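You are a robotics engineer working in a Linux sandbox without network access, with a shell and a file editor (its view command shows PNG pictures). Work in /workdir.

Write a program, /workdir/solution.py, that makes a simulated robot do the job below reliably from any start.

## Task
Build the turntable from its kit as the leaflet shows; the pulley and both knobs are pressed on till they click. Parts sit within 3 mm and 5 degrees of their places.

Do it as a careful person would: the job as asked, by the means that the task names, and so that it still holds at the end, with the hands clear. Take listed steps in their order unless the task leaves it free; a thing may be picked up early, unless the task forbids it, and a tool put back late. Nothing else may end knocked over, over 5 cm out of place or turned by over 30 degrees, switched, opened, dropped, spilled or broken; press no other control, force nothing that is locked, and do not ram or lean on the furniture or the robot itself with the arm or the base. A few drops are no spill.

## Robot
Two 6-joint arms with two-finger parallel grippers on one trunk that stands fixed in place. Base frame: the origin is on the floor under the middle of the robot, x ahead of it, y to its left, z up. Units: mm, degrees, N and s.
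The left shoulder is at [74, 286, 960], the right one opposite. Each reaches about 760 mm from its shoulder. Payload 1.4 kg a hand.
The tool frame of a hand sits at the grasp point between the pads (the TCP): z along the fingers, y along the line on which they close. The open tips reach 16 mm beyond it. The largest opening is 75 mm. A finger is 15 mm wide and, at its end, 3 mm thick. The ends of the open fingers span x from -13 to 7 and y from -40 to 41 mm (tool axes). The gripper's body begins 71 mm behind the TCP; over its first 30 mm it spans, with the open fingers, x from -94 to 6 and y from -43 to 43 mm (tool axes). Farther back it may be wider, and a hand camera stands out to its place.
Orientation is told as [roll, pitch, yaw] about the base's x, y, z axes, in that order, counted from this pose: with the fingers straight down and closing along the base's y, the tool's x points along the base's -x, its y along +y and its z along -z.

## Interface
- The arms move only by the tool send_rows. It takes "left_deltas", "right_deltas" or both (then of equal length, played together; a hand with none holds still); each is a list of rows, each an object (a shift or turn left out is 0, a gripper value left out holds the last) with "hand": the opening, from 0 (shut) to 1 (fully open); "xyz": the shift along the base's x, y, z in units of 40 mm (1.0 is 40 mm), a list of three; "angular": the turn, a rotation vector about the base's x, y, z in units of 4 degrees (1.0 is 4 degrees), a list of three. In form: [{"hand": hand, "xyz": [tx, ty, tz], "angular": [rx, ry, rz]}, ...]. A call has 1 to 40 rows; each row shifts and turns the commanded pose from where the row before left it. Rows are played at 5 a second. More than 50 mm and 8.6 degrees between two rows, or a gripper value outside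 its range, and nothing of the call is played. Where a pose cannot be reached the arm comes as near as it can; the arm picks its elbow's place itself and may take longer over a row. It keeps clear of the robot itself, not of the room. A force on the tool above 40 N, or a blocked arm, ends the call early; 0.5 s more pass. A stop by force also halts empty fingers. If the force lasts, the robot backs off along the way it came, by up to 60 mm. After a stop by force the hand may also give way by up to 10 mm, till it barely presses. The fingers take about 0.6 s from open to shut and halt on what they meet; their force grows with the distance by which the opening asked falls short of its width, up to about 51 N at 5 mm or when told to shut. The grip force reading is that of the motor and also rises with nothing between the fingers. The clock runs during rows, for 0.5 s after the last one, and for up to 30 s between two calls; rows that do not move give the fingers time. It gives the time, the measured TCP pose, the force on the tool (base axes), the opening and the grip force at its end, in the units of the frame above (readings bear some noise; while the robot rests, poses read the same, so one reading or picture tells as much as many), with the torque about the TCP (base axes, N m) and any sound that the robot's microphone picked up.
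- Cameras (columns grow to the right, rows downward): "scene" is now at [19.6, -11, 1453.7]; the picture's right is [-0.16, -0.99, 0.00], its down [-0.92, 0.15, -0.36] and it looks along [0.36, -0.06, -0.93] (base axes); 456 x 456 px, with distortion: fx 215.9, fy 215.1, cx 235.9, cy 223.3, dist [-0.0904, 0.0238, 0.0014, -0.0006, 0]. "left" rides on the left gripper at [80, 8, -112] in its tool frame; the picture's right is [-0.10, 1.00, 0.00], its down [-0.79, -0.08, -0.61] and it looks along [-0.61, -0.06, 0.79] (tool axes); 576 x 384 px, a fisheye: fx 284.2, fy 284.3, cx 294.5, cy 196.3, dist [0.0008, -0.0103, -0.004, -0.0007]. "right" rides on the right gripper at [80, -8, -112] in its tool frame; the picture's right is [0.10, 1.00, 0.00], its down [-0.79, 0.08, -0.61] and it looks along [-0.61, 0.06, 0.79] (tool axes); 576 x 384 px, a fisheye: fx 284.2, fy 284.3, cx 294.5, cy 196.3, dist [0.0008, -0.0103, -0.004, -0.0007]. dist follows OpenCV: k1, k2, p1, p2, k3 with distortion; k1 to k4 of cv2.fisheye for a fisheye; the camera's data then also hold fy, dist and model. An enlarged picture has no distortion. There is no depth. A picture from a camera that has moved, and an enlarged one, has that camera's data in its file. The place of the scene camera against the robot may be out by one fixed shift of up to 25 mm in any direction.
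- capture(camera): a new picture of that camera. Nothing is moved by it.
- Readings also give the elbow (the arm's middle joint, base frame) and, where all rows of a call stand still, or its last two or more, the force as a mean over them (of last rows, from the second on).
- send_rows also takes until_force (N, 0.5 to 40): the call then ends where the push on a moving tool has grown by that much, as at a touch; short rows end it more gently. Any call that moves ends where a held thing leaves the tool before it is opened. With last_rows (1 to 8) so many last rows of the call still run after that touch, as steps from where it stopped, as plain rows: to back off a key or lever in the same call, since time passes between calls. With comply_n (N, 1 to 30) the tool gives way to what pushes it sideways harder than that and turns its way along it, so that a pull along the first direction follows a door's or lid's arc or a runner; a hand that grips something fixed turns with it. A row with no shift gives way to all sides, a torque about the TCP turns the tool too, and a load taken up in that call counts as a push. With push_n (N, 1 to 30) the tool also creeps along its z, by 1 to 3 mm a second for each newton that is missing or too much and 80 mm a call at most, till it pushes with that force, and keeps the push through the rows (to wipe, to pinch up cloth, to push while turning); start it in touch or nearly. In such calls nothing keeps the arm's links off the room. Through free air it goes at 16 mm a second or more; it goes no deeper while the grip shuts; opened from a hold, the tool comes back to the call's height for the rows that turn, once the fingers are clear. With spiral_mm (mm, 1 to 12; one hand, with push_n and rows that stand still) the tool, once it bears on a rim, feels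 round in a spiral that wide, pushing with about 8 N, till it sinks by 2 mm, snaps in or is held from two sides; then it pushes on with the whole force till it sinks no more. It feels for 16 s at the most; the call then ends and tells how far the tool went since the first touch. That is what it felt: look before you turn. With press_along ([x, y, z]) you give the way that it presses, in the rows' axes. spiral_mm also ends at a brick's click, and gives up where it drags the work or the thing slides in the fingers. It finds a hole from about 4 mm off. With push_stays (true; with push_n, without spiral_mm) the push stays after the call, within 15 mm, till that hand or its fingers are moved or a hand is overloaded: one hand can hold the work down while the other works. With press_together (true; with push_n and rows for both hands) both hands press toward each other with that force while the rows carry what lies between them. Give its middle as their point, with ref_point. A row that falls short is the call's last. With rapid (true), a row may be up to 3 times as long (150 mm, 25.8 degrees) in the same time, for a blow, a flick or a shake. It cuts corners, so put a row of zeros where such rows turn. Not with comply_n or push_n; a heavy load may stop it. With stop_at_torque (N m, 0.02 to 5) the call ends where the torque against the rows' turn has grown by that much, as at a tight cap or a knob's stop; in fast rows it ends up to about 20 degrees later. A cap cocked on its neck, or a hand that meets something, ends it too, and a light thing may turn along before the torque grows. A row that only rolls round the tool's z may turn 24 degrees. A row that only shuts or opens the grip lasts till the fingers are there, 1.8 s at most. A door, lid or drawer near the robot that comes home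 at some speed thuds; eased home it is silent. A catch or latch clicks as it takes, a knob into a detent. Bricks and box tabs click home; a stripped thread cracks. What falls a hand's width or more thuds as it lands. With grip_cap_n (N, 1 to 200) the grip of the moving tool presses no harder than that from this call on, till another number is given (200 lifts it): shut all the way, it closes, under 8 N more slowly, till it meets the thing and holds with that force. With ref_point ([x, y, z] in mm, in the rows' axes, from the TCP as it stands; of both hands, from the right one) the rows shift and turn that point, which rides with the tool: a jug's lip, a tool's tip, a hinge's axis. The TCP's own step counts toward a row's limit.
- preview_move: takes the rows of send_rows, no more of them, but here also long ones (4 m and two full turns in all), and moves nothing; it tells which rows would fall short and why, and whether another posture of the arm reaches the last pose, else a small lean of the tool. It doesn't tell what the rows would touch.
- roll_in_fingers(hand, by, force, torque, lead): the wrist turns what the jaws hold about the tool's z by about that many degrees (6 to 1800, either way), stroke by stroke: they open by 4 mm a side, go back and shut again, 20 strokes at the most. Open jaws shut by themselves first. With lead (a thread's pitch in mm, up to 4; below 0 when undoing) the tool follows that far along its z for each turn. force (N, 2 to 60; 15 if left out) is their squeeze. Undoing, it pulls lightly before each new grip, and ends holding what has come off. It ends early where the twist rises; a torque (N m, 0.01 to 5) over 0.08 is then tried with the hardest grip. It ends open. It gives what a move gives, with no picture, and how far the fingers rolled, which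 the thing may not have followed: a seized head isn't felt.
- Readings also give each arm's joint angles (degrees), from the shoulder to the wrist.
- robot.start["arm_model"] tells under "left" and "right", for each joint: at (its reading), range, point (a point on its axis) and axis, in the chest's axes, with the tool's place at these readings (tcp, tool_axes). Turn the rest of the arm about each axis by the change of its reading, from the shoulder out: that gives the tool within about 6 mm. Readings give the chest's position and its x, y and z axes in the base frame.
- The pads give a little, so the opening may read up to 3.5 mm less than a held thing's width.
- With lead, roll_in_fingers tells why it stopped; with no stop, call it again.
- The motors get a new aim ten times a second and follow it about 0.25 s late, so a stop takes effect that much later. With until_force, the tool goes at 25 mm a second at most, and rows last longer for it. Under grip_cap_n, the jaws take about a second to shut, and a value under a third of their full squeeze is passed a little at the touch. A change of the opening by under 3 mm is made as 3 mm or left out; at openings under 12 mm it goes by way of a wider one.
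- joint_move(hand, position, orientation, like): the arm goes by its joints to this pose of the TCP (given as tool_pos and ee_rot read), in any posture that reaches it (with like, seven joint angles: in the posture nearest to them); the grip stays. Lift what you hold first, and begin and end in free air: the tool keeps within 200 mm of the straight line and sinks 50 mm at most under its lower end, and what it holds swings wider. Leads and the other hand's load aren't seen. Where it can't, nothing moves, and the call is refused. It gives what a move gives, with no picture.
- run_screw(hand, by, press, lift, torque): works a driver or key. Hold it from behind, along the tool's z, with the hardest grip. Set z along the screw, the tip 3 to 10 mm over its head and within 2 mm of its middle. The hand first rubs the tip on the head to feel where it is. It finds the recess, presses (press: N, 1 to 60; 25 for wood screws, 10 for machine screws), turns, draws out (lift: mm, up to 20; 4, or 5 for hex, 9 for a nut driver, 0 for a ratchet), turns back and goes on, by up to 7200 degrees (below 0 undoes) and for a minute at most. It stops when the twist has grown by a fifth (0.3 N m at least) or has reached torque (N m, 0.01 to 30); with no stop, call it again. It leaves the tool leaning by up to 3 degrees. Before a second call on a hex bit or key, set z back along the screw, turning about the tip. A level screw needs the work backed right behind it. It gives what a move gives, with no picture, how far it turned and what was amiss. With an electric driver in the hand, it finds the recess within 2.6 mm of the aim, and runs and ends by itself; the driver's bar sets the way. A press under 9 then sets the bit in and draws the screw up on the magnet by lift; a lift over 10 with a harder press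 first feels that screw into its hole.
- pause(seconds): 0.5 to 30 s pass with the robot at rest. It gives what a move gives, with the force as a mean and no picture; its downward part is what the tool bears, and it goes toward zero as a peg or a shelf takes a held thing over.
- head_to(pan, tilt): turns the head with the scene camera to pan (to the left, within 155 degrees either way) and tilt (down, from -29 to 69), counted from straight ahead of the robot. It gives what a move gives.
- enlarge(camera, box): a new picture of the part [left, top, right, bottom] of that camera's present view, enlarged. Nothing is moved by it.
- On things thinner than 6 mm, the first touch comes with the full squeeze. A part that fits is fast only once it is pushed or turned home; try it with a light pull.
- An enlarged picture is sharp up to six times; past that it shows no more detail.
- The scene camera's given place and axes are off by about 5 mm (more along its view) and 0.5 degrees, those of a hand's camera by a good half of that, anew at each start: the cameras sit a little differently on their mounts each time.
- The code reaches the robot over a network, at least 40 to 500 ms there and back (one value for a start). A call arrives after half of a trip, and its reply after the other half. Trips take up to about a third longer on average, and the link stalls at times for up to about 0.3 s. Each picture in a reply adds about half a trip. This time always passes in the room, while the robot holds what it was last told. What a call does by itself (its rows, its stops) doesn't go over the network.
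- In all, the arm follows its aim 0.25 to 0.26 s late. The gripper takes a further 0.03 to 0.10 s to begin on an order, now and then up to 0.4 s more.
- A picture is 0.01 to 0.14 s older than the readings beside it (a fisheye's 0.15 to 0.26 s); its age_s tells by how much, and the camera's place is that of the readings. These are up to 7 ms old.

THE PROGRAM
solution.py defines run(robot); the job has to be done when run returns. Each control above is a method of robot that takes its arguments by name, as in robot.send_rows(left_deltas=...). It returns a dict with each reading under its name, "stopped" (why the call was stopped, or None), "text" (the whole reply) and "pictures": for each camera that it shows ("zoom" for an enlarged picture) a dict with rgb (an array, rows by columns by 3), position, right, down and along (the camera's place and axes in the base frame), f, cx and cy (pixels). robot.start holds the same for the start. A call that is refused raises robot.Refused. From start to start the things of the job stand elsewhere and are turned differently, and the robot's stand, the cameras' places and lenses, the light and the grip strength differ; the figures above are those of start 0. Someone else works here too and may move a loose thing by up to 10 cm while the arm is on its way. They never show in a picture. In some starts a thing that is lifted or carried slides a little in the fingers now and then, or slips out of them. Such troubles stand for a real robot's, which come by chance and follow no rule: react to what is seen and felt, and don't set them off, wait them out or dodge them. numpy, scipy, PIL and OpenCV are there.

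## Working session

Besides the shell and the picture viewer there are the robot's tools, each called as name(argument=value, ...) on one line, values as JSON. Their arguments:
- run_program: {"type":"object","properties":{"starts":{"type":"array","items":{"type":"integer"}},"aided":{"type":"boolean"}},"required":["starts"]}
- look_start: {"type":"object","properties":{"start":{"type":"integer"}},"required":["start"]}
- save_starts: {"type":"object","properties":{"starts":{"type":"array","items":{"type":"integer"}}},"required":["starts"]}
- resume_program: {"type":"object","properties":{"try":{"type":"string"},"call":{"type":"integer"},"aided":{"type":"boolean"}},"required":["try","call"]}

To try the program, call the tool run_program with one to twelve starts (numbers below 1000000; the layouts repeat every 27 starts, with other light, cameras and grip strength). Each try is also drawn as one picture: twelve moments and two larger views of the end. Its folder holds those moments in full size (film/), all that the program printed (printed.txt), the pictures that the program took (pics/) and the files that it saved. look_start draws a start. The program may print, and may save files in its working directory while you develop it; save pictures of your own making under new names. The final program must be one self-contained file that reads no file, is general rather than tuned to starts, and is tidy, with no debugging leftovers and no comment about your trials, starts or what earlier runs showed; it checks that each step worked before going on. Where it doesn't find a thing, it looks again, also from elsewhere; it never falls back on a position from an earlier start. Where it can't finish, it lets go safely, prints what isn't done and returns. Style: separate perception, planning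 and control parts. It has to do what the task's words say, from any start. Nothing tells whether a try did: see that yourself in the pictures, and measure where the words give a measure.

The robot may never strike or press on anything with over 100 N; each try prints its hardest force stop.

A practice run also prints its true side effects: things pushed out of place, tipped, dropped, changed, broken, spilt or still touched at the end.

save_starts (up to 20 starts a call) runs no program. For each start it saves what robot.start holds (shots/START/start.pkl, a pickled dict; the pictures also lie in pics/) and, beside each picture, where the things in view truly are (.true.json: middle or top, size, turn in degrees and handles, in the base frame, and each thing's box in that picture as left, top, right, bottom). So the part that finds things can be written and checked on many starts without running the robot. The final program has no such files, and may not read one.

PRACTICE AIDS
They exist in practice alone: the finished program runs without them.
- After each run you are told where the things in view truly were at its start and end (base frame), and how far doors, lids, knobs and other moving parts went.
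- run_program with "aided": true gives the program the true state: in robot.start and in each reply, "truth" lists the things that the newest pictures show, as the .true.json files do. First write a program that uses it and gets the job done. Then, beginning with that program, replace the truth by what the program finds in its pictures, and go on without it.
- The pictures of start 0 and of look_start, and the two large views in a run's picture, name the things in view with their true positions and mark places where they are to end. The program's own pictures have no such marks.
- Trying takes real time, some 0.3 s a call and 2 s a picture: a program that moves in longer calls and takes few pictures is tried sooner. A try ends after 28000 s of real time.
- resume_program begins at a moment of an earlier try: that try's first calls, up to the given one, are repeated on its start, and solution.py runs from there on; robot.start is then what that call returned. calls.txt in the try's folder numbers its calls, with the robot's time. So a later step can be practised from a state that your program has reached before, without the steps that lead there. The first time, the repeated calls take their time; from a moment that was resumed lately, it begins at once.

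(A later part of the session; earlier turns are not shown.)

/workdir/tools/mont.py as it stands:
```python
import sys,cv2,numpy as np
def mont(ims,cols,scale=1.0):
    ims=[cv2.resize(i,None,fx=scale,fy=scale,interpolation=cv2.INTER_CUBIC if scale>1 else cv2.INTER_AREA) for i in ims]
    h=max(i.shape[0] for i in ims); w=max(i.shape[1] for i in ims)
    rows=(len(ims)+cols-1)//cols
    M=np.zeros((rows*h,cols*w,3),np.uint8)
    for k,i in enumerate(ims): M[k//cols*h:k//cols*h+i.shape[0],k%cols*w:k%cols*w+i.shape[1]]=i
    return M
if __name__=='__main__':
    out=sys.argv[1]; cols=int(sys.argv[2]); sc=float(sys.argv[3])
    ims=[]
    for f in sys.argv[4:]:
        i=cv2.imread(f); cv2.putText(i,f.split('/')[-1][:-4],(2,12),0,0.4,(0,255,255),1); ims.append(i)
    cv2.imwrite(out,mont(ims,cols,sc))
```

```bash
cd /workdir && cat src/d_kit.py src/e_fit.py src/f_arm.py
```

```text
# ============================================================================
# The kit. The world frame lies in the middle of the kit board's top, with x
# away from the robot. A part's frame lies at its foot, with z along its axis.
# ============================================================================

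BOARD_HALF = np.array([190.0, 440.0])
TABLE_Z = -9.0
DECK_SIZE = (300, 230)
DECK_Z = 40.0       # the top of the plinth
SOCKET_Z = 22.0     # the floor of its holes

CENTRE_HOLE, MOTOR_HOLE, PILLAR_HOLE, REST_HOLE = (-35, -12), (-110, 85), (108, 62), (108, -20)
TONE_SHAFT, VOLUME_SHAFT, IDLER_POST = (-128, -92), (72, -92), (-107, 60)
PILLAR_HOLDER, REST_HOLDER, SPINDLE_HOLDER = (15, -200), (15, -270), (-130, -270)
TAIL_PIN = (0, 31)


def pin(width, low, high, chamfer, tip, at=(0, 0)):
    return [rod(width, low, high - chamfer, "steel", at=at, rims=BOTTOM),
            rod(width, high - chamfer, high, "steel", top=tip, at=at, rims=TOP)]


def peg(width, high, material):
    return [rod(width - 3, 0, 1.5, material, top=width, rims=BOTTOM), rod(width, 1.5, high, material, rims=TOP)]


def cap(width, seam, high, socket, material):
    """A press-on cap: a sleeve with a socket, and a lid."""
    return [rod(width, 0, seam, material, holes=[bore(socket, 0, seam - 1, rims=BOTTOM)]),
            rod(width, seam, high - 0.4, material, rims=TOP)]


def make_board():
    x, y = BOARD_HALF - 6
    corners = [(-x, -y, 0), (x, -y, 0), (x, y, 0), (-x, y, 0)]
    grid = [((-x, k, 0), (x, k, 0)) for k in range(-400, 401, 50)]
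    grid += [((k, -y, 0), (k, y, 0)) for k in range(-150, 151, 50)]
    return Shape([block(2 * BOARD_HALF, TABLE_Z, -1, "pine", rims=TOP)],
                 [(corners[k - 1], corners[k]) for k in range(4)], grid)


def make_plinth():
    holes = [bore(width, SOCKET_Z, DECK_Z, at, TOP)
             for width, at in ((23, CENTRE_HOLE), (33, MOTOR_HOLE), (17, PILLAR_HOLE))]
    holes.append(block((17, 11.2), SOCKET_Z, DECK_Z, None, REST_HOLE, rims=TOP))
    solids = [block(DECK_SIZE, 10, DECK_Z, "wood", holes=holes, rims=TOP)]
    for at in (TONE_SHAFT, VOLUME_SHAFT):
        solids += [rod(14, DECK_Z, 41.7, "steel", at=at), *pin(5.9, 41.7, 52, 2.1, 3.6, at)]
    return Shape(solids + [rod(11.9, DECK_Z, 58, "brass", at=IDLER_POST), *pin(6, 58, 76.2, 3, 3, IDLER_POST)])


BOARD = make_board()
PLINTH = make_plinth()
HOLDERS = Shape([
    block((36, 36), 0, 18, "pine", PILLAR_HOLDER, [bore(17.8, 0, 18, PILLAR_HOLDER, TOP)]),
    block((30, 36), 0, 18, "pine", REST_HOLDER, [block((11.8, 17.8), 0, 18, None, REST_HOLDER, rims=TOP)]),
    block((36, 36), 0, 24, "pine", SPINDLE_HOLDER, [bore(9.6, 0, 24, SPINDLE_HOLDER, TOP)])])

SHAPES = {
    "bearing": Shape([*peg(22, 18, "brass"), rod(32, 18, 30, "brass", holes=[bore(8.5, 18, 30, rims=TOP)])]),
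    "motor": Shape([*peg(32, 30, "blue"), rod(28.7, 30, 33.6, "steel"), *pin(5, 33.6, 46, 1.5, 3.2)]),
    "spindle": Shape([rod(7.9, 0, 21.2, "steel"), rod(27.9, 21.2, 25, "steel"), *pin(6.9, 25, 68, 3.4, 3.5)]),
    "pulley": Shape(cap(16, 13.9, 17, 5.7, "brass")),
    "knob": Shape(cap(24, 12.2, 15.8, 6.7, "cream")),
    "idler": Shape([rod(32, 0, 11, "green", holes=[bore(6.8, 0, 11)])]),
    "platter": Shape([rod(170, 0, 14, "steel", holes=[bore(151.4, 0, 14)]),
                      rod(30, 0, 14, "steel", holes=[bore(7.8, 0, 14)]),
                      *[block((66, 12), 0, 13.4, "steel", (44, 0), frame=pose(turn(Z, 90 * k))) for k in range(4)]]),
    "mat": Shape([rod(164, 0, 3, "cork", holes=[bore(8, 0, 3, rims=BOTTOM)]),
                  rod(38, 3, 15, "red", holes=[bore(8, 3, 15, rims=TOP)])]),
    "rest": Shape([block((16, 10), 0, 18, "black"), block((22, 14), 18, 56, "black"),
                   *[block((5, 14), 56, 68, "black", (x, 0), rims=TOP) for x in (-8.5, 8.5)]]),
    "pillar": Shape([*peg(16, 18, "steel"), rod(28, 18, 52, "steel"), *pin(8, 52, 74, 3, 4.1)]),
    "tone arm": Shape([rod(24, 0, 18, "black", holes=[bore(8.7, 0, 18)]),
                       rod(9, -130, -11.5, "steel", frame=pose(turn(X, -90), (0, 0, 8.8))),
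                       block((16, 30), 0, 6.5, "black", (0, 26)), *pin(6, 6.5, 24.3, 3, 3, TAIL_PIN),
                       block((17.5, 38), 10.5, 14.5, "black", (0, -149)),
                       block((13.5, 22), 0, 10.5, "red", (0, -153)),
                       block((15.5, 5), 12.5, 14.5, "black", (16.5, -154))]),
    "weight": Shape([rod(48, 0, 8, "black", holes=[bore(8, 0, 8, rims=BOTTOM)]), rod(29.8, 8, 25.4, "black")]),
    "ring": Shape([rod(26, 0, 14, "grey", holes=[bore(6.8, 0, 14)])]),
}

LEAFLET_LEAN = pose(turn(Y, 25))
LEAFLET = Shape([block((4, 424), 0, 300, "paper", (2, 0), frame=LEAFLET_LEAN)])

# Brightness, red less green, and green less blue, in logarithms against the board's green.
COLOURS = {
    "black": ((-2.4, -0.5), (0.02, 0.18), (-0.32, -0.1)),
    "blue": ((-2.0, 0.2), (-0.6, -0.03), (-0.8, -0.32)),
    "brass": ((-1.6, 0.9), (0.08, 0.8), (0.42, 1.2)),
    "cork": ((-0.5, 0.7), (0.18, 0.42), (0.08, 0.33)),
    "cream": ((0.05, 1.2), (0.03, 0.17), (-0.26, -0.02)),
    "green": ((-1.8, 0.6), (-0.7, -0.22), (0.05, 0.45)),
    "grey": ((-1.8, 1.0), (0.02, 0.14), (-0.32, -0.12)),
    "red": ((-2.0, 0.6), (0.5, 1.8), (-0.35, 0.1)),
    "steel": ((-1.0, 1.2), (0.0, 0.14), (-0.33, -0.12)),
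    "wood": ((-0.6, 0.5), (0.2, 0.45), (-0.14, 0.1)),
    "gleaming brass": ((0.45, 1.4), (0.03, 0.25), (-0.05, 0.6)),
}
MIRRORING = ("steel", "grey", "brass")


# ============================================================================
# Perception: fitting shapes to the edges in pictures
# ============================================================================

class Thing:
    """A shape at a pose."""

    def __init__(self, shape, where, name=None):
        self.shape, self.pose, self.name = shape, where, name

    @property
    def middle(self):
        return apply(self.pose, self.shape.middle)

    def moved(self, motion):
        return Thing(self.shape, motion @ self.pose, self.name)

    def hides(self, eye, points, grow):
        back = inverse(self.pose)
        return self.shape.hides(apply(back, eye), apply(back, points), grow)

    def distance(self, points):
        return self.shape.distance(apply(inverse(self.pose), points))


class Outline:
    """The edges of some things that show in a view, as points with their normals in the picture."""

    def __init__(self, view, things, others=(), step=5.0):
        columns = []
        for index, thing in enumerate(things):
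            eye = apply(inverse(thing.pose), view.eye)
            spacing = step * max(norm(eye - thing.shape.middle), 100) / view.focal[0]
            spacing = 2 ** (round(2 * np.log2(max(spacing, thing.shape.radius / 130))) / 2)
            points, tangents, thin = thing.shape.edges(eye, spacing)
            points, tangents = apply(thing.pose, points), tangents @ thing.pose[:3, :3].T
            keep = np.flatnonzero(view.holds(view.project(points), 3)
                                  & (unit(points - view.eye) @ view.pose[:3, 2] > 0.53))
            for other in [*things, *others]:
                if other is not thing and len(keep):
                    keep = keep[~other.hides(view.eye, points[keep], -0.3)]
            if view.covered is not None and len(keep):
                keep = keep[~view.covered(view, points[keep])]
            columns.append((points[keep], tangents[keep], thin[keep], np.full(len(keep), index)))
            columns[-1] += (thing.shape.run_ids[keep],)  # DEV
        self.run_ids = np.concatenate([c[4] for c in columns]); columns = [c[:4] for c in columns]  # DEV
        self.view = view
        self.points, tangents, self.thin, self.owners = (np.concatenate(column) for column in zip(*columns))
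        self.pixels = view.project(self.points)
        self.normals = unit(view.project(self.points + 0.05 * tangents) - self.pixels)[:, ::-1] * (1, -1)

    def slopes(self, pivot):
        """How far each edge moves across itself for a shift (mm) and a turn (degrees) about the pivot."""
        shift = np.stack([((self.view.project(self.points + 0.01 * axis) - self.pixels) * self.normals).sum(1)
                          for axis in (X, Y, Z)], 1) / 0.01
        return np.hstack([shift, np.radians(np.cross(self.points - pivot, shift))])

    def matches(self, reach, count):
        """The strongest edges of the picture across each point: their offsets and how sure they are."""
        offsets = np.arange(-reach - 1, reach + 2)
        pixels = self.pixels[:, None] + offsets[None, :, None] * self.normals[:, None]
        power = self.view.edge_strength(pixels, self.normals[:, None])
        if self.thin.any():
            power[self.thin] = self.view.edge_strength(pixels[self.thin], self.normals[self.thin, None], True)
        level = np.sqrt(power * self.view.holds(pixels, 1))
        before, here, after = level[:, :-2], level[:, 1:-1], level[:, 2:]
        peaks = np.where((here > before) & (here >= after), here, 0)
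        places = offsets[1:-1] + 0.5 * (after - before) / np.maximum(2 * here - before - after, 1e-6)
        best = np.argsort(-peaks, axis=1)[:, :count]
        peaks, places = np.take_along_axis(peaks, best, 1), np.take_along_axis(places, best, 1)
        return np.where(peaks > 0, places, 0), peaks ** 2 / (peaks ** 2 + 1)

    def support(self, slack=1.0):
        """For each point, how well the picture bears its edge out, from 0 to 1."""
        places, trust = self.matches(int(2 * slack + 1), 2)
        return (trust * np.exp(-0.5 * (places / slack) ** 2)).max(1, initial=0)


def twist(values, pivot):
    """The motion for a shift (mm) and a turn (degrees) about a pivot."""
    return shifted(turned_about(np.eye(4), turn_by(np.radians(values[3:])), pivot), values[:3])


def spread(shift, tilt, lift=None, spin=None, axes=np.eye(3)):
    """How far a pose may be off (mm, degrees); lift and spin are along and about the third of the axes."""
    sizes = [shift, shift, shift if lift is None else lift, tilt, tilt, tilt if spin is None else spin]
    return np.kron(np.eye(2), axes) * sizes


class Fit:
    """The rigid motion of some things that makes their edges meet those of the views best."""

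    def __init__(self, views, things, doubt, others=(), pivot=None, tries=1500, step=5.0, slack=1.0):
        self.pivot = things[0].middle if pivot is None else pivot
        self.motion, self.score, self.count, self.error = np.eye(4), 0.0, 0, doubt @ doubt.T
        state = np.zeros(doubt.shape[1])
        for stage in range(0 if tries else 1, 4):
            self.outlines = [Outline(view, [t.moved(self.motion) for t in things], others, step) for view in views]
            self.count = sum(len(o.points) for o in self.outlines)
            if self.count < 8:
                return
            if stage == 3:
                break
            slopes = [o.slopes(apply(self.motion, self.pivot)) @ doubt for o in self.outlines]
            sways = [np.linalg.norm(s, axis=1) for s in slopes]
            if stage == 0:
                found = [o.matches(int(np.clip(2.5 * np.median(s) if len(s) else 0, 5, 70)), 7)
                         for o, s in zip(self.outlines, sways)]
            else:
                found = [o.matches(7 if stage == 1 else 3, 3) for o in self.outlines]
            slopes, sways = np.vstack(slopes), np.concatenate(sways)
            places, trust = (np.vstack(column) for column in zip(*found))
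            places = places + (slopes @ state)[:, None]
            if stage == 0:
                state = self._search(slopes, places, trust, np.maximum(0.16 * sways, 1.2), tries)
            else:
                widths = (2.4, 1.7, 1.2, 1.2) if stage == 1 else (1.2, 0.9, 0.8, 0.8)
                state, firmness = self._settle(state, slopes, places, trust, np.outer(widths, np.ones(len(sways))))
                self.error = doubt @ np.linalg.inv(firmness) @ doubt.T
            self.motion = twist(doubt @ state, self.pivot)
        self.surprise = norm(state)
        self.score = float(np.concatenate([o.support(slack) for o in self.outlines]).mean())

    def _search(self, slopes, places, trust, width, tries):
        """Try many motions on a part of the edges, and settle the most promising of them."""
        some = np.arange(len(slopes))[::max(1, len(slopes) // 300)]
        states = np.random.default_rng(0).normal(size=(tries, slopes.shape[1])) * np.linspace(0, 1.7, tries)[:, None] ** 0.5
        grid = np.arange(-72, 73, dtype=np.float32)
        gaps = (grid - places[some, :, None].astype(np.float32)) / width[some, None, None].astype(np.float32)
        table = (trust[some, :, None] / (1 + gaps * gaps)).max(1)
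        cells = np.clip(np.rint(states @ slopes[some].T) + 72, 0, 144).astype(int)
        merits = table[np.arange(len(some)), cells].mean(1)
        widths = [np.maximum(width * share, 1.0) for share in (1.3, 1, 1, 0.7, 0.5, 0.35, 0.25, 0.17, 0.1)]
        best, best_merit = None, -np.inf
        for _ in range(5):
            first = states[np.argmax(merits)]
            merits[np.median(np.abs((states - first) @ slopes[some[::6]].T) / width[some[::6]], axis=1) < 1] = -1
            state = self._settle(first, slopes[some], places[some], trust[some], [w[some] for w in widths])[0]
            gaps = (places - (slopes @ state)[:, None]) / np.maximum(0.25 * width, 1.0)[:, None]
            merit = (trust * np.exp(-0.5 * gaps ** 2)).max(1).mean() - 0.002 * state @ state
            if merit > best_merit:
                best, best_merit = state, merit
        return best

    @staticmethod
    def _settle(state, slopes, places, trust, widths):
        """Least squares with soft matches that are narrowed step by step."""
        for width in widths:
            gaps = places - (slopes @ state)[:, None]
            shares = trust * np.exp(-0.5 * (gaps / width[:, None]) ** 2)
            shares = shares / ((shares.sum(1) + 0.25) * (0.7 * width) ** 2)[:, None]
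            firmness = slopes.T @ (slopes * shares.sum(1)[:, None]) + np.eye(len(state))
            state = state + np.linalg.solve(firmness, slopes.T @ (shares * gaps).sum(1) - state)
        return state, firmness


def locate_camera(views, things, doubt, pivot, others=(), **options):
    """Correct the pose of views from one camera by things whose places are known."""
    fit = Fit(views, things, doubt, others, pivot, **options)
    for view in views:
        view.pose = inverse(fit.motion) @ view.pose
    return fit


# ============================================================================
# The robot's build. A posture is six angles (degrees): the arm's bearing,
# shoulder, elbow, wrist pitch, wrist swing and roll.
# ============================================================================

SHOULDER_OFFSET, UPPER_ARM, FOREARM, WRIST_LINK = 20.0, 264.0, 252.2, 74.0
STRAIGHT_ELBOW = 13.8
WRIST_TO_TCP = np.array([44.0, 0.0, 166.4])
JOINT_LIMITS = np.array([[-140, 140], [-60, 110], [STRAIGHT_ELBOW, 160], [-88, 88], [-88, 88], [-118, 118]], float)


class Kinematics:
    """Postures and tool poses of an arm whose first axis stands upright through the root."""

    def __init__(self, root):
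        self.root = np.array(root, float)

    def chain(self, posture):
        """A point on each joint's axis, these axes, and the tool's pose."""
        a, s, e, p, w, r = np.moveaxis(np.radians(posture), -1, 0)[..., None]
        out, side = np.cos(a) * X + np.sin(a) * Y, np.cos(a) * Y - np.sin(a) * X

        def leaning(angle):
            return np.sin(angle) * out + np.cos(angle) * Z

        shoulder = self.root + SHOULDER_OFFSET * out
        elbow = shoulder + UPPER_ARM * leaning(s)
        knuckle = elbow + FOREARM * leaning(s + e - np.radians(STRAIGHT_ELBOW))
        link, inward = leaning(s + e + p), leaning(s + e + p + np.pi / 2)
        wrist = knuckle + WRIST_LINK * link
        z = np.cos(w) * link + np.sin(w) * side
        x = np.cos(r) * inward + np.sin(r) * np.cross(z, inward)
        tool = np.zeros(z.shape[:-1] + (4, 4))
        tool[..., :3, :] = np.stack([x, np.cross(z, x), z, wrist + WRIST_TO_TCP[0] * x + WRIST_TO_TCP[2] * z], -1)
        tool[..., 3, 3] = 1
        points = np.stack([self.root + 0 * z, shoulder, elbow, knuckle, wrist, wrist], -2)
        return points, np.stack([Z + 0 * z, side, side, side, -inward, z], -2), tool

    def tool(self, posture):
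        return self.chain(posture)[2]

    def posture(self, tool):
        """The postures for tool poses, and the least angle that each has to spare (below 0: out of reach)."""
        x, z = tool[..., :3, 0], tool[..., :3, 2]
        wrist = tool[..., :3, 3] - WRIST_TO_TCP[0] * x - WRIST_TO_TCP[2] * z - self.root
        out = unit(wrist * (1, 1, 0))
        side = np.cross(Z, out)
        swing = (z * side).sum(-1)
        link = unit(z - swing[..., None] * side)
        inward = np.cross(side, link)
        knuckle = wrist - WRIST_LINK * link
        ahead, up = (knuckle * out).sum(-1) - SHOULDER_OFFSET, knuckle[..., 2]
        cosine = (ahead ** 2 + up ** 2 - UPPER_ARM ** 2 - FOREARM ** 2) / (2 * UPPER_ARM * FOREARM)
        bend = np.arccos(np.clip(cosine, -1, 1))
        shoulder = np.arctan2(ahead, up) - np.arctan2(FOREARM * np.sin(bend), UPPER_ARM + FOREARM * np.cos(bend))
        elbow = bend + np.radians(STRAIGHT_ELBOW)
        pitch = np.arctan2((link * out).sum(-1), link[..., 2]) - shoulder - elbow
        roll = np.arctan2((x * np.cross(z, inward)).sum(-1), (x * inward).sum(-1))
        angles = [np.arctan2(out[..., 1], out[..., 0]), shoulder, elbow, pitch, np.arcsin(np.clip(swing, -1, 1)), roll]
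        posture = wrap(np.degrees(np.stack(angles, -1)))
        spare = np.minimum(posture - JOINT_LIMITS[:, 0], JOINT_LIMITS[:, 1] - posture).min(-1)
        return posture, np.where(cosine < 1, spare, np.minimum(spare, 100 * (1 - cosine)))
```

```bash
cd /workdir && cat src/g_find.py tools/lib.py tools/det.py exp/common.py
```

```text
# ============================================================================
# Perception: finding the board, the plinth and the parts
# ============================================================================

BOARD_HEIGHT = 759.0
TABLE_AREA = np.array([[-230.0, -495.0], [310.0, 495.0]])
FIXTURES = [Thing(BOARD, np.eye(4), "board"), Thing(HOLDERS, np.eye(4), "holders")]
TABLE = Thing(Shape([block((2000, 2000), TABLE_Z - 300, TABLE_Z, None), block(2 * BOARD_HALF, -300, 0, None)]),
              np.eye(4), "table")


def lattice(low, high, step, height=0.0):
    xs, ys = (np.arange(a, b + 1e-6, step) for a, b in zip(low, high))
    return np.stack(np.meshgrid(xs, ys, [height], indexing="ij"), -1)[:, :, 0]


def find_board(view):
    """Set the view's pose in the world by the green board; returns how well its edges fit."""
    step = 5.0
    view.pose = view.told
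    grid = lattice((-50, -1000), (1150, 1000), step, BOARD_HEIGHT)
    pixels = view.project(grid)
    red, green, blue = np.moveaxis(sample(view.tone, pixels), -1, 0)
    greenness = np.clip((green - red + 0.25) / 0.2, 0, 1) * (green > blue + 0.05) * view.holds(pixels)
    window = lattice((-350, -520), (350, 520), step)
    best = (-np.inf, None)
    for yaw in range(-15, 16, 3):
        out = (np.abs(window @ turn(Z, yaw))[..., :2] - BOARD_HALF).max(-1)
        kernel = ((out > -40) & (out < -6)).astype(np.float32) - ((out > -6) & (out < 25))
        merit = cv2.filter2D(greenness.astype(np.float32), -1, kernel, borderType=cv2.BORDER_CONSTANT)
        if merit.max() > best[0]:
            best = (merit.max(), pose(turn(Z, yaw), grid.reshape(-1, 3)[merit.argmax()]))
    view.pose = inverse(best[1]) @ view.told
    return locate_camera([view], FIXTURES[:1], spread(6, 0.5, 12, 2), np.zeros(3), step=3, tries=4000).score


def find_leaflet(view):
    """The leaflet that leans behind the board, by its white margin against the wood."""
    warmth = np.ascontiguousarray(view.tone[..., 0] - view.tone[..., 2])
    margins = []
    for half, low in ((207, 4), (214, -6)):
        points = [(0, side * half, z) for side in (-1, 1) for z in range(10, 80, 10)]
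        margins.append(apply(LEAFLET_LEAN, points + [(0, y, low) for y in range(-200, 201, 25)]))
    feet = lattice((BOARD_HALF[0], -250), (280, 250), 3, TABLE_Z + 2).reshape(-1, 3)
    best = (-np.inf, None)
    for yaw in np.arange(-7.5, 8, 1.5):
        inside, outside = (sample(warmth, view.project(feet[:, None] + m @ turn(Z, -yaw))) for m in margins)
        merit = np.clip(outside - inside, -0.3, 0.3).mean(1) - inside.mean(1)
        if merit.max() > best[0]:
            best = (merit.max(), pose(turn(Z, yaw), feet[merit.argmax()]))
    return Thing(LEAFLET, best[1], "leaflet")


def resting(shape, rotation, level=0.0):
    """The pose of a shape that is turned so, has its middle over the origin and touches that level."""
    middle = rotation @ shape.middle
    return pose(rotation, (-middle[0], -middle[1], level - (shape.skin @ rotation[2]).min()))


def standing_poses(kind):
    if kind == "plinth":
        return [pose(turn(Z, yaw)) for yaw in range(0, 180, 3)]
    yaws = {"platter": range(0, 90, 5), "rest": range(0, 180, 15), "tone arm": range(0, 360, 4)}.get(kind, [0])
    return [resting(SHAPES[kind], turn(Z, yaw)) for yaw in yaws]


def fallen_poses(kind):
    """Poses in which a part leans on the board's edge, lies or stands on its head."""
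    if kind in ("platter", "mat"):
        return [resting(SHAPES[kind], turn(Z, yaw) @ turn(Y, 8), TABLE_Z) for yaw in range(0, 360, 40)]
    if kind == "tone arm":
        tips = [turn(Y, roll) for roll in (-90, 60, 160)]
    elif kind == "rest":
        tips = [turn(X, 90), turn(Y, 90)]
    else:
        tips = [turn(Y, tilt) for tilt in ((65, 105) if kind == "spindle" else (90,))]
    rotations = [turn(Z, yaw) @ tip for tip in tips for yaw in range(0, 360, 8 if SHAPES[kind].radius > 30 else 18)]
    poses = [resting(SHAPES[kind], rotation) for rotation in rotations]
    if SHAPES[kind].radius < 30:
        poses += [resting(SHAPES[kind], turn(Z, yaw) @ turn(Y, tilt), TABLE_Z)
                  for tilt in (20, 35) for yaw in range(0, 360, 45)]
        poses.append(resting(SHAPES[kind], turn(X, 180)))
    return poses


def pose_doubt(thing, shift, tilt):
    """How far a thing may be off; round things need no turn about their axis."""
    is_round = thing.name not in ("platter", "rest", "tone arm", "plinth")
    return spread(shift, tilt, spin=0 if is_round else tilt, axes=thing.pose[:3, :3])


def upended(thing):
    return thing.moved(turned_about(np.eye(4), turn(thing.pose[:3, 0], 180), thing.middle))


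def gap_under(thing, supports):
    points = apply(thing.pose, thing.shape.skin)
    return min(support.distance(points).min() for support in supports)


def overlap(a, b):
    """How deep two things would stand in each other."""
    if norm(a.middle - b.middle) > a.shape.radius + b.shape.radius:
        return 0.0
    depths = [-second.distance(apply(first.pose, first.shape.core)).min() for first, second in ((a, b), (b, a))]
    return max(depths)


@cache
def look_of(shape, bearing):
    """Edge points and then face points of a shape from far off, the edges' tangents and the faces' colours."""
    eye = shape.middle + 900 * unit(bearing)
    spacing = max(3.0, shape.radius / 16)
    points, tangents, _ = shape.edges(eye, spacing)
    apart = np.unique(np.floor(points / (0.8 * spacing)), axis=0, return_index=True)[1]
    inner, materials = shape.faces(eye, 16)
    return np.vstack([points[apart], inner]), tangents[apart], np.array([list(COLOURS).index(m) for m in materials])


class Search:
    """Looks for things all over a view whose pose is known."""

    def __init__(self, view, area=TABLE_AREA):
        self.view, self.area = view, area
        self.free = np.ones((view.height, view.width), np.uint8)
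        self._layers = {}
        xx, xy, yy = np.moveaxis(view.steps, -1, 0)
        self.edges = []
        for angle in np.arange(8) * np.pi / 8:
            c, s = np.float32([np.cos(angle), np.sin(angle)])
            across = xx * (c * c) + xy * (2 * c * s) + yy * (s * s)
            power = np.maximum(across - 4 * (xx + yy - across), 0)
            self.edges.append((255 * power / (power + 1.5)).astype(np.uint8))
        pixels = view.project(lattice(20 - BOARD_HALF, BOARD_HALF - 20, 10))
        board = sample(view.tone, pixels[view.holds(pixels)]) if view.holds(pixels).any() else view.tone[0]
        greenness = board[:, 1] - board[:, 0]
        tone = view.tone - np.median(board[greenness > np.percentile(greenness, 90) - 0.1], 0)
        shades = (tone.mean(2), tone[..., 0] - tone[..., 1], tone[..., 1] - tone[..., 2])
        self.colours = {}
        for material, ranges in COLOURS.items():
            out = sum((np.clip(shade, *limits) - shade) ** 2 / np.float32(soft ** 2)
                      for shade, limits, soft in zip(shades, ranges, (0.3, 0.06, 0.08)))
            self.colours[material] = (255 * np.exp(-out)).astype(np.uint8)
        self.colours["brass"] = np.maximum(self.colours["brass"], self.colours["gleaming brass"])

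    def explain(self, thing):
        """Leave the part of the picture that a known thing takes up out of further scans."""
        for solid in thing.shape.solids:
            corners = self.view.project(apply(thing.pose @ solid.frame, Shape.rim_points(solid)))
            if not any(hole.half[0] > 30 for hole in solid.holes):
                hull = cv2.convexHull(np.rint(np.clip(corners, -9999, 9999)).astype(np.int32))
                cv2.polylines(self.free, [hull], True, 0, 3)
                if solid.material not in ("wood", "cork"):
                    cv2.fillConvexPoly(self.free, hull, 0)
        self._layers = {}

    def layers(self, reach):
        """For each direction, how near an edge is, less what is common round there; then the colours."""
        if reach not in self._layers:
            disc = cv2.getStructuringElement(cv2.MORPH_ELLIPSE, (2 * reach + 1,) * 2)
            near = [cv2.blur(cv2.dilate(edge * self.free, disc), (reach | 1,) * 2) for edge in self.edges]
            near = [cv2.addWeighted(n, 1, cv2.blur(n, (12 * reach + 1,) * 2), -0.8, 0) for n in near]
            self._layers[reach] = np.array(near + [colour * self.free for colour in self.colours.values()])
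        return self._layers[reach]

    def scan(self, shape, poses, count):
        """The places where the shape, shifted about in one of the poses, matches best."""
        view, found = self.view, []
        slack = max(1.8, 0.04 * shape.radius)
        size = min(50 * slack, 0.3 * view.eye[2])
        cell = np.float32(lattice((-size / 2,) * 2, (size / 2,) * 2, 1.1 * slack).reshape(-1, 3))
        busy = cv2.blur((np.max(self.edges, 0) > 200) * self.free * np.float32(1), (41, 41))
        layers = self.layers(int(np.ceil(0.7 * slack * view.focal[0] / view.eye[2])))
        for centre in lattice(self.area[0] + size / 2, self.area[1] + size / 2, size).reshape(-1, 3):
            middles = view.project(centre + cell + apply(poses[0], shape.middle))
            shifts = cell[view.holds(middles) & ((sample(busy, middles) > 0.03) | (shape.radius > 120))]
            for where in poses if len(shifts) else ():
                where = shifted(where, centre)
                pixels, slopes, layer, weights = self._pattern(shape, where)
                column, row = (np.int32(np.clip(shifts[:, :2] @ slopes[..., k] + pixels[:, k], 0, limit - 1))
                               for k, limit in enumerate((view.width, view.height)))
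                merits = layers.take((layer * view.height + row) * view.width + column) @ weights
                for _ in range(2):
                    best = merits.argmax()
                    found.append((merits[best], shifted(where, shifts[best])))
                    merits[np.abs(shifts - shifts[best]).max(1) < 8 * slack] = 0
        kept = []
        for _, where in sorted(found, key=lambda entry: -entry[0])[:40 * count]:
            if sum(norm(apply(where, shape.middle) - apply(k, shape.middle)) < 8 * slack for k in kept) < 1 + count // 5:
                kept.append(where)
        return kept[:count]

    def _pattern(self, shape, where):
        """Points to look at, the layer to look in for each, and their weights."""
        bearing = np.rint(5 * unit((self.view.eye - where[:3, 3]) @ where[:3, :3] - shape.middle))
        points, tangents, colours = look_of(shape, tuple(bearing))
        points, count = apply(where, points), len(tangents)
        pixels, *nudged = self.view.project(points + np.array([[0 * X], [X], [Y], [Z]]))
        slopes = np.array(nudged) - pixels
        runs = np.einsum("na,ank->nk", tangents @ where[:3, :3].T, slopes[:, :count])
        layer = np.concatenate([np.rint(np.arctan2(runs[:, 0], -runs[:, 1]) * 8 / np.pi) % 8, colours + 8])
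        weights = np.where(layer < 8, 0.75 / count, 0.25 / len(colours))
        return np.float32(pixels + 0.5), np.float32(slopes[:2]), np.int32(layer), np.float32(weights)

    def likeness(self, thing, others):
        """How well the colours in the picture suit the thing, from 0 to 1."""
        points, materials = thing.shape.faces(apply(inverse(thing.pose), self.view.eye), 120)
        points, materials = apply(thing.pose, points), np.array(materials)
        shown = ~np.any([other.hides(self.view.eye, points, 0) for other in others], 0)
        kinds, counts = np.unique(materials[shown], return_counts=True)
        shares = [sample(self.colours[kind], self.view.project(points[shown & (materials == kind)])).mean()
                  / (130 if kind in MIRRORING else 200) for kind in kinds]
        return np.minimum(shares, 1) @ np.sqrt(counts) / max(np.sqrt(counts).sum(), 1)

    def land(self, thing, supports):
        """Move a thing along the line of sight till it rests on something."""
        ray = unit(thing.middle - self.view.eye)
        thing = thing.moved(pose(None, ray * (110 - thing.middle[2]) / ray[2]))
        start = thing
        for support in (supports, supports[:1]):
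            thing = start
            for _ in range(12):
                thing = thing.moved(pose(None, ray * gap_under(thing, support)))
            under = thing.middle * (1, 1, 0) + Z * apply(thing.pose, thing.shape.skin)[:, 2].min()
            if min(s.distance(under) for s in support) < 3:
                break
        return thing

    def weigh(self, thing, known):
        """Fit a guess closely; returns its merit and the thing."""
        supports = [TABLE] + [k for k in known if k.name in ("plinth", "mat", "platter")]
        for shift, tilt in ((1.5, 100 / thing.shape.radius), (0.7, 50 / thing.shape.radius)):
            if thing.name == "plinth":
                doubt = spread(3 * shift, 0, 0, shift)
            else:
                thing = self.land(thing, supports)
                doubt = pose_doubt(thing, shift * max(1, thing.shape.radius / 50), tilt)
                ray = unit(thing.middle - self.view.eye)
                doubt[:3] -= np.outer(ray, ray) @ doubt[:3]
            fit = Fit([self.view], [thing], doubt, known, tries=500, step=2.5)
            thing = thing.moved(fit.motion)
        in_view = self.view.holds(self.view.project(apply(thing.pose, thing.shape.skin))).mean()
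        on_table = np.all((thing.middle[:2] > TABLE_AREA[0]) & (thing.middle[:2] < TABLE_AREA[1]))
        if on_table * in_view * fit.count < max(15, 0.4 * len(Outline(self.view, [thing], step=2.5).points)):
            return 0.0, thing
        own = sample(self.free, fit.outlines[0].pixels).mean()
        usual = 0.92 + 0.08 * thing.pose[2, 2]
        return fit.score * usual * min(1, 0.5 + 0.7 * own) * (0.45 + 0.55 * self.likeness(thing, known)), thing

    def plinth(self):
        deck = Shape([block(DECK_SIZE, 10, DECK_Z, "wood", rims=TOP)])
        guesses = [Thing(PLINTH, where @ pose(turn(Z, yaw)), "plinth")
                   for where in self.scan(deck, standing_poses("plinth"), 3) for yaw in (0, 180)]
        merit, thing = max((self.weigh(guess, FIXTURES) for guess in guesses), key=lambda entry: entry[0])
        print("   plinth", round(merit, 2))  # DEV
        return thing if merit > 0.35 else None

    def parts(self, kinds, known, guesses=()):
        """As many as can be found of the listed parts, standing ones first."""
        known, wanted, found = list(known), list(kinds), []
        weighed = [self.weigh(guess, known) for guess in guesses]
        for poses, count, enough in ((standing_poses, 3, 0.62), (fallen_poses, 12, 0.45)):
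            for thing in known[1:]:
                self.explain(thing)
            for kind in sorted(set(wanted)):
                places = self.scan(SHAPES[kind], poses(kind), count + wanted.count(kind) - 1)
                weighed += [self.weigh(Thing(SHAPES[kind], where, kind), known) for where in places]
            self.weighed = weighed  # DEV
            for merit, thing in sorted(weighed, key=lambda entry: -entry[0] - 0.001 * entry[1].shape.radius):
                if merit > enough and thing.name in wanted and all(overlap(thing, k) < 2.5 for k in known[2:]):
                    wanted.remove(thing.name)
                    thing.merit = merit  # DEV
                    known.append(thing)
                    found.append(thing)
        return found
import glob,os,json,pickle,sys,time
for _f in sorted(glob.glob('/workdir/src/[a-z]_*.py')):
    exec(compile(open(_f).read(),_f,'exec'))
from mont import mont
np.set_printoptions(precision=2,suppress=True,linewidth=170)
def loadpic(f):
    p=json.load(open(f[:-4]+'.json')); p['rgb']=cv2.imread(f)[...,::-1]; return p
def loadview(f): return View(loadpic(f))
def save(name,rgb): cv2.imwrite('/workdir/v/'+name+'.png',np.ascontiguousarray(rgb[...,::-1]) if rgb.ndim==3 else rgb)
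def truth(s):
    T={}
    for c in ['scene','left','right']:
        for t in json.load(open(f'/workdir/shots/{s%27}/pics/000_{c}.true.json'))['things']:
            T[(t['name'],tuple(t['centre']))]=t
    return list(T.values())
def draw(view,things,others=(),scale=1,step=3,crop=None,img=None):
    o=Outline(view,things,others,step); sup=o.support()
    im=view.rgb if img is None else img; off=np.zeros(2)
    if crop is not None:
        c=np.rint(view.project(things[0].middle) if np.isscalar(crop) else crop[:2]).astype(int); h=crop if np.isscalar(crop) else crop[2]
        im=cv2.getRectSubPix(im,(2*h+1,2*h+1),(float(c[0]),float(c[1]))); off=c-h
    im=cv2.resize(im,None,fx=scale,fy=scale,interpolation=cv2.INTER_CUBIC)
    for p,s in zip(o.pixels,sup):
        q=(p-off+0.5)*scale-0.5
        cv2.circle(im,(int(q[0]*16),int(q[1]*16)),10,(0,255,255) if s>0.4 else (255,0,255),-1,cv2.LINE_AA,4)
    return im
def find_board_dev(v,s):
    B=np.array([t for t in truth(s) if 'board' in t['name']][0]['centre'],float); B[2]=759
    v.pose=shifted(v.told,-B)
    P=[t for t in truth(s) if 'plinth' in t['name']][0]
    pl=Thing(PLINTH,pose(turn(Z,P['yaw']),[P['centre'][0]-B[0],P['centre'][1]-B[1],0]),'plinth')
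    base=[Thing(BOARD,np.eye(4)),Thing(HOLDERS,np.eye(4))]
    f=locate_camera([v],base,spread(12,0.5),np.zeros(3),[pl],step=10,tries=4000)
    f=locate_camera([v],base,spread(2,0.3),np.zeros(3),[pl],step=6)
    return B,pl,base,f
def rd(r,h): return pose(Rotation.from_euler('xyz',r[h+'_ee_rot'],degrees=True).as_matrix()@FINGERS_DOWN,r[h+'_tool_pos'])
def plot(E,labels=(),size=(1700,250),lim=None):
    E=np.array(E,float).reshape(len(E),-1); W,H=size; im=np.full((H,W,3),255,np.uint8); lo,hi=(E.min(),E.max()) if lim is None else lim
    fy=lambda y:H-8-(y-lo)/(hi-lo+1e-9)*(H-16); xs=np.linspace(30,W-5,len(E)); st=10**np.floor(np.log10((hi-lo)/1.5+1e-9))
    for y in np.arange(np.ceil(lo/st)*st,hi+1e-9,st): cv2.line(im,(0,int(fy(y))),(W,int(fy(y))),(210,210,210)); cv2.putText(im,'%g'%round(y,4),(0,int(fy(y))),0,.35,(0,0,0))
    for k in range(E.shape[1]): cv2.polylines(im,[np.c_[xs,fy(E[:,k])].astype(np.int32)],False,[(220,0,0),(0,160,0),(0,0,255),(0,0,0),(200,0,200),(0,170,170)][k%6],1,cv2.LINE_AA)
    for i,t in labels: cv2.putText(im,str(t),(int(xs[i]),10),0,.35,(0,0,0)); cv2.line(im,(int(xs[i]),0),(int(xs[i]),H),(230,230,230))
    return im
def short(n): return 'tone arm' if n=='tone arm' else 'idler' if 'idler' in n else n.split()[-1]
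def mosaic(d): return stitch([loadview(f) for f in sorted(glob.glob(f'/workdir/runs/{d}/pics/*zoom.png'))[:10]])
import sys; sys.path.insert(0,'/workdir/tools')
from lib import *
def detect(d,quiet=False):
    s=int(d.split('start')[1]); t0=time.time()
    w=loadview(sorted(glob.glob(f'/workdir/runs/{d}/pics/*scene.png'))[FIRST]); sb=find_board(w)
    v=mosaic(d); v.pose=w.pose
    for k in range(4):
        f=locate_camera([v],FIXTURES,spread(4,0.5,10),np.zeros(3),step=10,tries=6000)
        if f.score>0.55: break
    f=locate_camera([v],FIXTURES,spread(2,0.3),np.zeros(3),step=6)
    S=Search(v); pl=S.plinth(); lf=find_leaflet(v); t1=time.time()
    F=S.parts(list(SHAPES)+['knob'],FIXTURES+[lf,pl],[Thing(SHAPES['rest'],pose(turn(Z,90),(*REST_HOLDER,0)),'rest')]); t2=time.time()
    B=np.array([t for t in truth(s) if 'board' in t['name']][0]['centre'],float); B[2]=759
    print(d,'board %.2f %.2f'%(sb,f.score),(v.told@inverse(v.pose))[:3,3]-B,'times %.1f %.1f'%(t1-t0,t2-t1))
    out=[]
    for t in truth(s):
        n=short(t['name'])
        if n not in SHAPES: continue
        c=np.array(t['centre'])-B; m=[x for x in F if x.name==n]; x=min(m,key=lambda x:norm(x.middle-c)) if m else None
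        allc=[np.array(u['centre'])-B for u in truth(s) if short(u['name'])==n]
        wrong=max([a for a,y in S.weighed if y.name==n and min(norm(y.middle-k) for k in allc)>15]+[0])
        if x is None: out.append(f'{n} MISSING(%.2f)'%max([a for a,y in S.weighed if y.name==n and norm(y.middle-c)<15]+[0])); continue
        tl=angle_between(x.pose[:3,2],Z)
        out.append(f"{n} {x.merit:.2f}/{wrong:.2f}"+(f" d={norm(x.middle-c):.0f}" if norm(x.middle-c)>2 else '')+(f" t={tl:.0f}/{t['tilt']:.0f}" if t['tilt']>3 or tl>3 else ''))
    print('   ',', '.join(out))
    return v,pl,F+[lf],B
FIRST=-1
if __name__=='__main__':
    for d in sys.argv[1:]:
        v,pl,F,B=detect(d); save('det'+d.split('start')[1],draw(v,[pl]+F,FIXTURES))
        pickle.dump(([(t.name,t.pose) for t in [pl]+F],B),open('/workdir/layouts/%d.pkl'%(int(d.split('start')[1])%27),'wb'))
import pickle
class Log:
    def __init__(self,robot):
        self.r=robot; self.start=robot.start; self.Refused=robot.Refused; self.log=[('start',{},self.strip(robot.start),None)]; self.last=robot.start; self.tag=None
    def strip(self,r):
        r=dict(r); r['pictures']={c:{k:v for k,v in p.items() if k!='rgb'} for c,p in r.get('pictures',{}).items()}; return r
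    def __getattr__(self,n):
        def f(**k):
            r=getattr(self.r,n)(**k); self.log.append((n,k,self.strip(r),self.tag))
            if 'left_tool_pos' in r: self.last=r
            return r
        return f
    def save(self): pickle.dump(self.log,open('log.pkl','wb'))
def rd(r,h): return pose(Rotation.from_euler('xyz',r[h+'_ee_rot'],degrees=True).as_matrix()@FINGERS_DOWN,r[h+'_tool_pos'])
def tool(p,yaw=0,tilt=0): return pose(turn(Z,yaw)@turn(Y,-tilt)@FINGERS_DOWN,p)
def mkrows(a,b,step=30,deg=6,hand=None):
    d=b[:3,3]-a[:3,3]; w=np.degrees(turn_vector(b[:3,:3]@a[:3,:3].T))
    n=int(max(1,np.ceil(norm(d)/step),np.ceil(norm(w)/deg)))
    r={'xyz':(d/40/n).tolist(),'angular':(w/4/n).tolist()}
    if hand is not None: r['hand']=hand
    return [r]*n
def go(R,h,T,step=30,hand=None,**k):
    return R.send_rows(**{h+'_deltas':mkrows(rd(R.last,h),T,step,hand=hand)},**k)
def fish(p,P):
    d=np.array(P,float)-p['position']; x,y,z=d@p['right'],d@p['down'],d@p['along']
    r=np.hypot(x,y); t=np.arctan2(r,z)
    return p['cx']+p['f']*t*x/r,p['cy']+p['f']*t*y/r
def show(r,h,s=''): print(s,r['clock'],r[h+'_tool_pos'],r[h+'_ee_rot'],'F',r[h+'_wrist_force'],'gap',r[h+'_finger_gap'],r[h+'_gripper_force'],r['stopped'] or '')
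def run(robot):
    R=Log(robot)
    try: main(R)
    finally: R.save()
```

```bash
cd /workdir && cat exp/e2.py exp/e5.py tools/cal.py tools/mont.py tools/detall.sh tools/exp.sh; cat /tmp/fing.py; ls runs layouts v | head -150
```

```text
def radial(p,xy):
    K=np.array([[p['f'],0,p['cx']],[0,p['fy'],p['cy']],[0,0,1]])
    return cv2.projectPoints(np.c_[xy,np.ones(len(xy))],np.zeros(3),np.zeros(3),K,np.array(p['dist']))[0][:,0]
def main(R):
    a=mkrows(rd(R.last,'left'),tool([200,520,1000]),45); n=len(a)
    d=(np.array([200,-520,1000])-R.last['right_tool_pos'])/40/n
    R.send_rows(left_deltas=a,right_deltas=[{'xyz':d.tolist()}]*n)
    R.head_to(pan=0,tilt=69)
    p=R.capture(camera='scene')['pictures']['scene']
    B=np.array([t for t in R.start['truth'] if 'board' in t['name']][0]['centre'])
    C=np.array([[B[0]+x,B[1]+y,z] for x in(-225,310) for y in(-520,470) for z in (750,800)])-p['position']
    xy=np.c_[C@p['right'],C@p['down']]/(C@p['along'])[:,None]
    lo,hi=xy.min(0),xy.max(0)
    side=0.36
    nx,ny=np.ceil((hi-lo)/(side*0.96)).astype(int)
    for y in np.linspace(lo[1],hi[1]-side,ny):
        for x in np.linspace(lo[0],hi[0]-side,nx):
            q=radial(p,np.array([[x,y+side/2],[x+side/2,y],[x+side,y+side/2],[x+side/2,y+side]]))
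            z=R.enlarge(camera='scene',box=[float(q[0,0]),float(q[1,1]),float(q[2,0]),float(q[3,1])])['pictures']['zoom']
    print(nx,ny,z['f'],456/side,-z['cx']/z['f'],x,-z['cy']/z['f'],y)
def main(R):
    TR=R.start['truth']
    B=np.array([t for t in TR if 'board' in t['name']][0]['centre'],float); B[2]=759
    P=[t for t in TR if 'plinth' in t['name']][0]
    pl=Thing(PLINTH,pose(turn(Z,P['yaw']),[P['centre'][0]-B[0],P['centre'][1]-B[1],0]),'plinth')
    base=[Thing(BOARD,np.eye(4)),Thing(HOLDERS,np.eye(4)),pl]
    h='right'; out=[]; rng=np.random.default_rng(1)
    def look():
        pic=R.capture(camera=h)['pictures'][h]; v=View(pic); v.pose=shifted(v.told,-B)
        locate_camera([v],base,spread(8,3),v.eye,tries=6000); f=locate_camera([v],base,spread(3,1),v.eye,tries=500)
        out.append(dict(h=h,pic=pic,pose=v.pose,read=R.strip(R.last),score=f.score,tag=R.tag))
        return shifted(v.pose@inverse(v.told)@rd(R.last,h),B)
    def rows(ds,**k): return R.send_rows(right_deltas=[{'xyz':(np.array(d,float)/40).tolist()} for d in ds],**k)
    go(R,'left',tool([200,520,1000]),45)
    c=B+pl.pose[:3,3]
    go(R,h,tool(c+[-30,-70,200],20,30),45,hand=1); go(R,h,tool(c+[-30,-70,110],20,30)); R.tag='fingers'; R.pause(seconds=.5); look()
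    out[-1]['zoom']=R.enlarge(camera=h,box=[180,100,410,330])['pictures']['zoom']
    for k,(p,tilt) in enumerate([((-30,-70,110),30),((-100,-70,120),5)]):
        T=tool(c+p,20,tilt); R.tag='go'; go(R,h,T,hand=0)
        for mode in 'abcdef':
            for i in range(10):
                d=rng.normal(size=3)*(1,1,0); R.tag=mode+str(k)
                if mode=='a': rows([d])
                if mode=='b': rows([d,0*d,0*d,0*d]); R.tag='look'; k==0 and look()
                if mode=='c': rows([d+4*Z,-2*Z,-2*Z])
                if mode=='d': rows([-2*Z]*4); R.tag='look'; k==0 and i<4 and look(); R.tag='up'+str(k); go(R,h,T); R.tag='look'; k==0 and i<4 and look()
                if mode=='e': rows([-2*Z])
                if mode=='f': rows([-0.5*Z]*16,until_force=20); R.tag='up'+str(k); go(R,h,T)
            R.tag='go'; go(R,h,T)
        for i in range(4): R.tag='pause'; R.pause(seconds=1)
        for i in range(4): R.tag='zero'; rows([0*Z])
    for tilt in (30,0,-15):
        T=tool(c+[-80,-30,85],20,tilt); R.tag='go'; go(R,h,T); go(R,h,T); R.pause(seconds=.5); A=look()
        gap=apply(A,[[6,0,15],[-6,0,15]])[:,2].min()-799
        rows([-(gap-6)/6*Z]*6)
        for i in range(6): R.tag='touch%d'%tilt; rows([-2*Z]); R.pause(seconds=.5); look()
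        R.tag='go'; rows([10*Z]*4)
    pickle.dump(out,open('cal.pkl','wb')); print(' '*3000)
from lib import *
def raw_edges(shape,eye,spacing):
    runs=[run for solid in shape.solids for run in solid.edges(eye,spacing)]+[line_run(a,b,spacing) for a,b in shape.borders]
    n=sum(len(r[0]) for r in runs); runs+=[line_run(a,b,2*spacing) for a,b in shape.lines]
    p,t=(np.concatenate(c) for c in zip(*runs)); return p,t,np.arange(len(p))>=n
def calibrate(make,P,obs,free=None,widths=(6,5,4,3,3,2,2,1.5,1.2,1,1,1),psig=2.0,spacing=0.517,others=None):
    """obs: list of [views,pose,doubt]"""
    free=list(P) if free is None else free; n=len(free); P=dict(P); P0=dict(P)
    states=[np.zeros(6) for _ in obs]; pose0=[o[1] for o in obs]
    for w in widths:
        sh=make(**P); pert=[make(**{**P,k:P[k]+1e-6}) for k in free]
        H=np.eye(n+6*len(obs)); g=np.zeros(len(H)); H[:n,:n]/=psig**2; g[:n]=[(P0[k]-P[k])/psig**2 for k in free]
        for i,(views,T,doubt) in enumerate(obs):
            idx=np.r_[0:n,n+6*i:n+6*i+6]; g[idx[n:]]=-states[i]
            for v in views:
                eye=apply(inverse(T),v.eye); sp=spacing*(1 if v.focal[0]>500 and norm(eye)<500 else 4)
                p,t,thin=raw_edges(sh,eye,sp); W=apply(T,p)
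                k=np.flatnonzero(v.holds(v.project(W),4)&(unit(W-v.eye)@v.pose[:3,2]>0.55)); k=k[~sh.hides(eye,p[k])]
                if v.covered is not None: k=k[~v.covered(v,W[k])]
                if not len(k): continue
                o=Outline.__new__(Outline); o.view=v;o.points=W[k];o.thin=thin[k];o.pixels=v.project(W[k]);o.normals=unit(v.project(W[k]+.05*t[k]@T[:3,:3].T)-o.pixels)[:,::-1]*(1,-1)
                J=np.array([((v.project(apply(T,raw_edges(q,eye,sp)[0][k]))-o.pixels)*o.normals).sum(1)/1e-6 for q in pert]).T.reshape(len(k),n)
                J=np.hstack([J,o.slopes(apply(T,sh.middle))@doubt])
                ww=w if sp==spacing else max(0.8,w/3)
                pl,tr=o.matches(int(3*ww+1),4); s=tr**2*np.exp(-.5*(pl/ww)**2); s/=((s.sum(1)+.2)*ww**2)[:,None]
                H[np.ix_(idx,idx)]+=J.T@(J*s.sum(1)[:,None]); g[idx]+=J.T@(s*pl).sum(1)
        d=np.linalg.solve(H,g)
        for j,k in enumerate(free): P[k]+=d[j]
        for i,o in enumerate(obs):
            states[i]=states[i]+d[n+6*i:n+6*i+6]; o[1]=twist(o[2]@states[i],apply(pose0[i],sh.middle))@pose0[i]
    sd=np.sqrt(np.diag(np.linalg.inv(H)))
    print('  '.join(f'{k}={P[k]:.2f}'+(f'(±{sd[j]:.1f})' if sd[j]>.08 else '') for j,k in enumerate(free)))
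    return P
GM=np.zeros((384,576),np.uint8); cv2.fillPoly(GM,[(np.array([[292,196],[236,285],[140,365],[180,500],[590,500],[615,370],[478,196],[455,300],[455,405],[380,405],[380,370],[300,358]])/1.3).astype(np.int32)],1)
def calviews(s):
    out=[]
    for c in pickle.load(open(f'/workdir/runs/007_start{s}/cal.pkl','rb')):
        v=View(c['pic']); v.pose=c['pose']; v.covered=lambda v,p: sample(GM,v.project(p))>0
        zs=[]
        for n,z in c['zooms']: z=View(z); z.pose=v.pose; z.name=n; zs.append(z)
        out.append([v]+zs)
    return out
def boardof(s):
    B=np.array([t for t in truth(s) if 'board' in t['name']][0]['centre'],float); B[2]=759; return B
import sys,cv2,numpy as np
def mont(ims,cols,scale=1.0):
    ims=[cv2.resize(i,None,fx=scale,fy=scale,interpolation=cv2.INTER_CUBIC if scale>1 else cv2.INTER_AREA) for i in ims]
    h=max(i.shape[0] for i in ims); w=max(i.shape[1] for i in ims)
    rows=(len(ims)+cols-1)//cols
    M=np.zeros((rows*h,cols*w,3),np.uint8)
    for k,i in enumerate(ims): M[k//cols*h:k//cols*h+i.shape[0],k%cols*w:k%cols*w+i.shape[1]]=i
    return M
if __name__=='__main__':
    out=sys.argv[1]; cols=int(sys.argv[2]); sc=float(sys.argv[3])
    ims=[]
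    for f in sys.argv[4:]:
        i=cv2.imread(f); cv2.putText(i,f.split('/')[-1][:-4],(2,12),0,0.4,(0,255,255),1); ims.append(i)
    cv2.imwrite(out,mont(ims,cols,sc))
export OMP_NUM_THREADS=1 OPENBLAS_NUM_THREADS=1
(python3 tools/det.py 006_start13 006_start21 006_start1 006_start3 > /tmp/o1 2>&1 &  python3 tools/det.py 006_start7 006_start10 006_start18 006_start20 > /tmp/o2 2>&1; wait); cat /tmp/o1 /tmp/o2 | grep -v '   plinth'
cat src/[a-y]_*.py exp/common.py exp/$1.py > solution.py
def segs(g,u0=-0.1,u1=3.3,u2=7.6,u3=19.5,zt=16.3,xb=-6.7,xc=-44.3,u4=8.3):
    B=[]; x=5.7
    for s in(-1,1):
        P=lambda x,u,z:(x,s*(g/2+u),z)
        B+=[(P(x,u1,13.5),P(x,u2,-11)),(P(x,u4,-13),P(x,u3,-40)),(P(x,1.5,zt),P(x,2.3,zt)),(P(x,u0,14.5),P(xb,u0,14.5)),(P(xb,u0,14.5),P(xc,u0+2.5,-22))]
    return B
def fingers(g):
    sh=Shape([block((.01,.01),-200,-199.99,'x',rims=NEITHER)],segs(g)); sh.middle=np.zeros(3); return sh
layouts:
1.pkl
10.pkl
13.pkl
18.pkl
20.pkl
21.pkl
3.pkl
7.pkl

runs:
003_start0
004_start8
005_start0
006_start1
006_start10
006_start13
006_start18
006_start20
006_start21
006_start3
006_start7
007_start0
007_start10
007_start13
007_start2
007_start25
007_start7
008_start0
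009_start0
009_start13
009_start29
009_start52

v:
calposes0.pkl
det.png
det1.png
det10.png
det13.png
det18.png
det20.png
det21.png
det3.png
det7.png
m.png
m2.png
```

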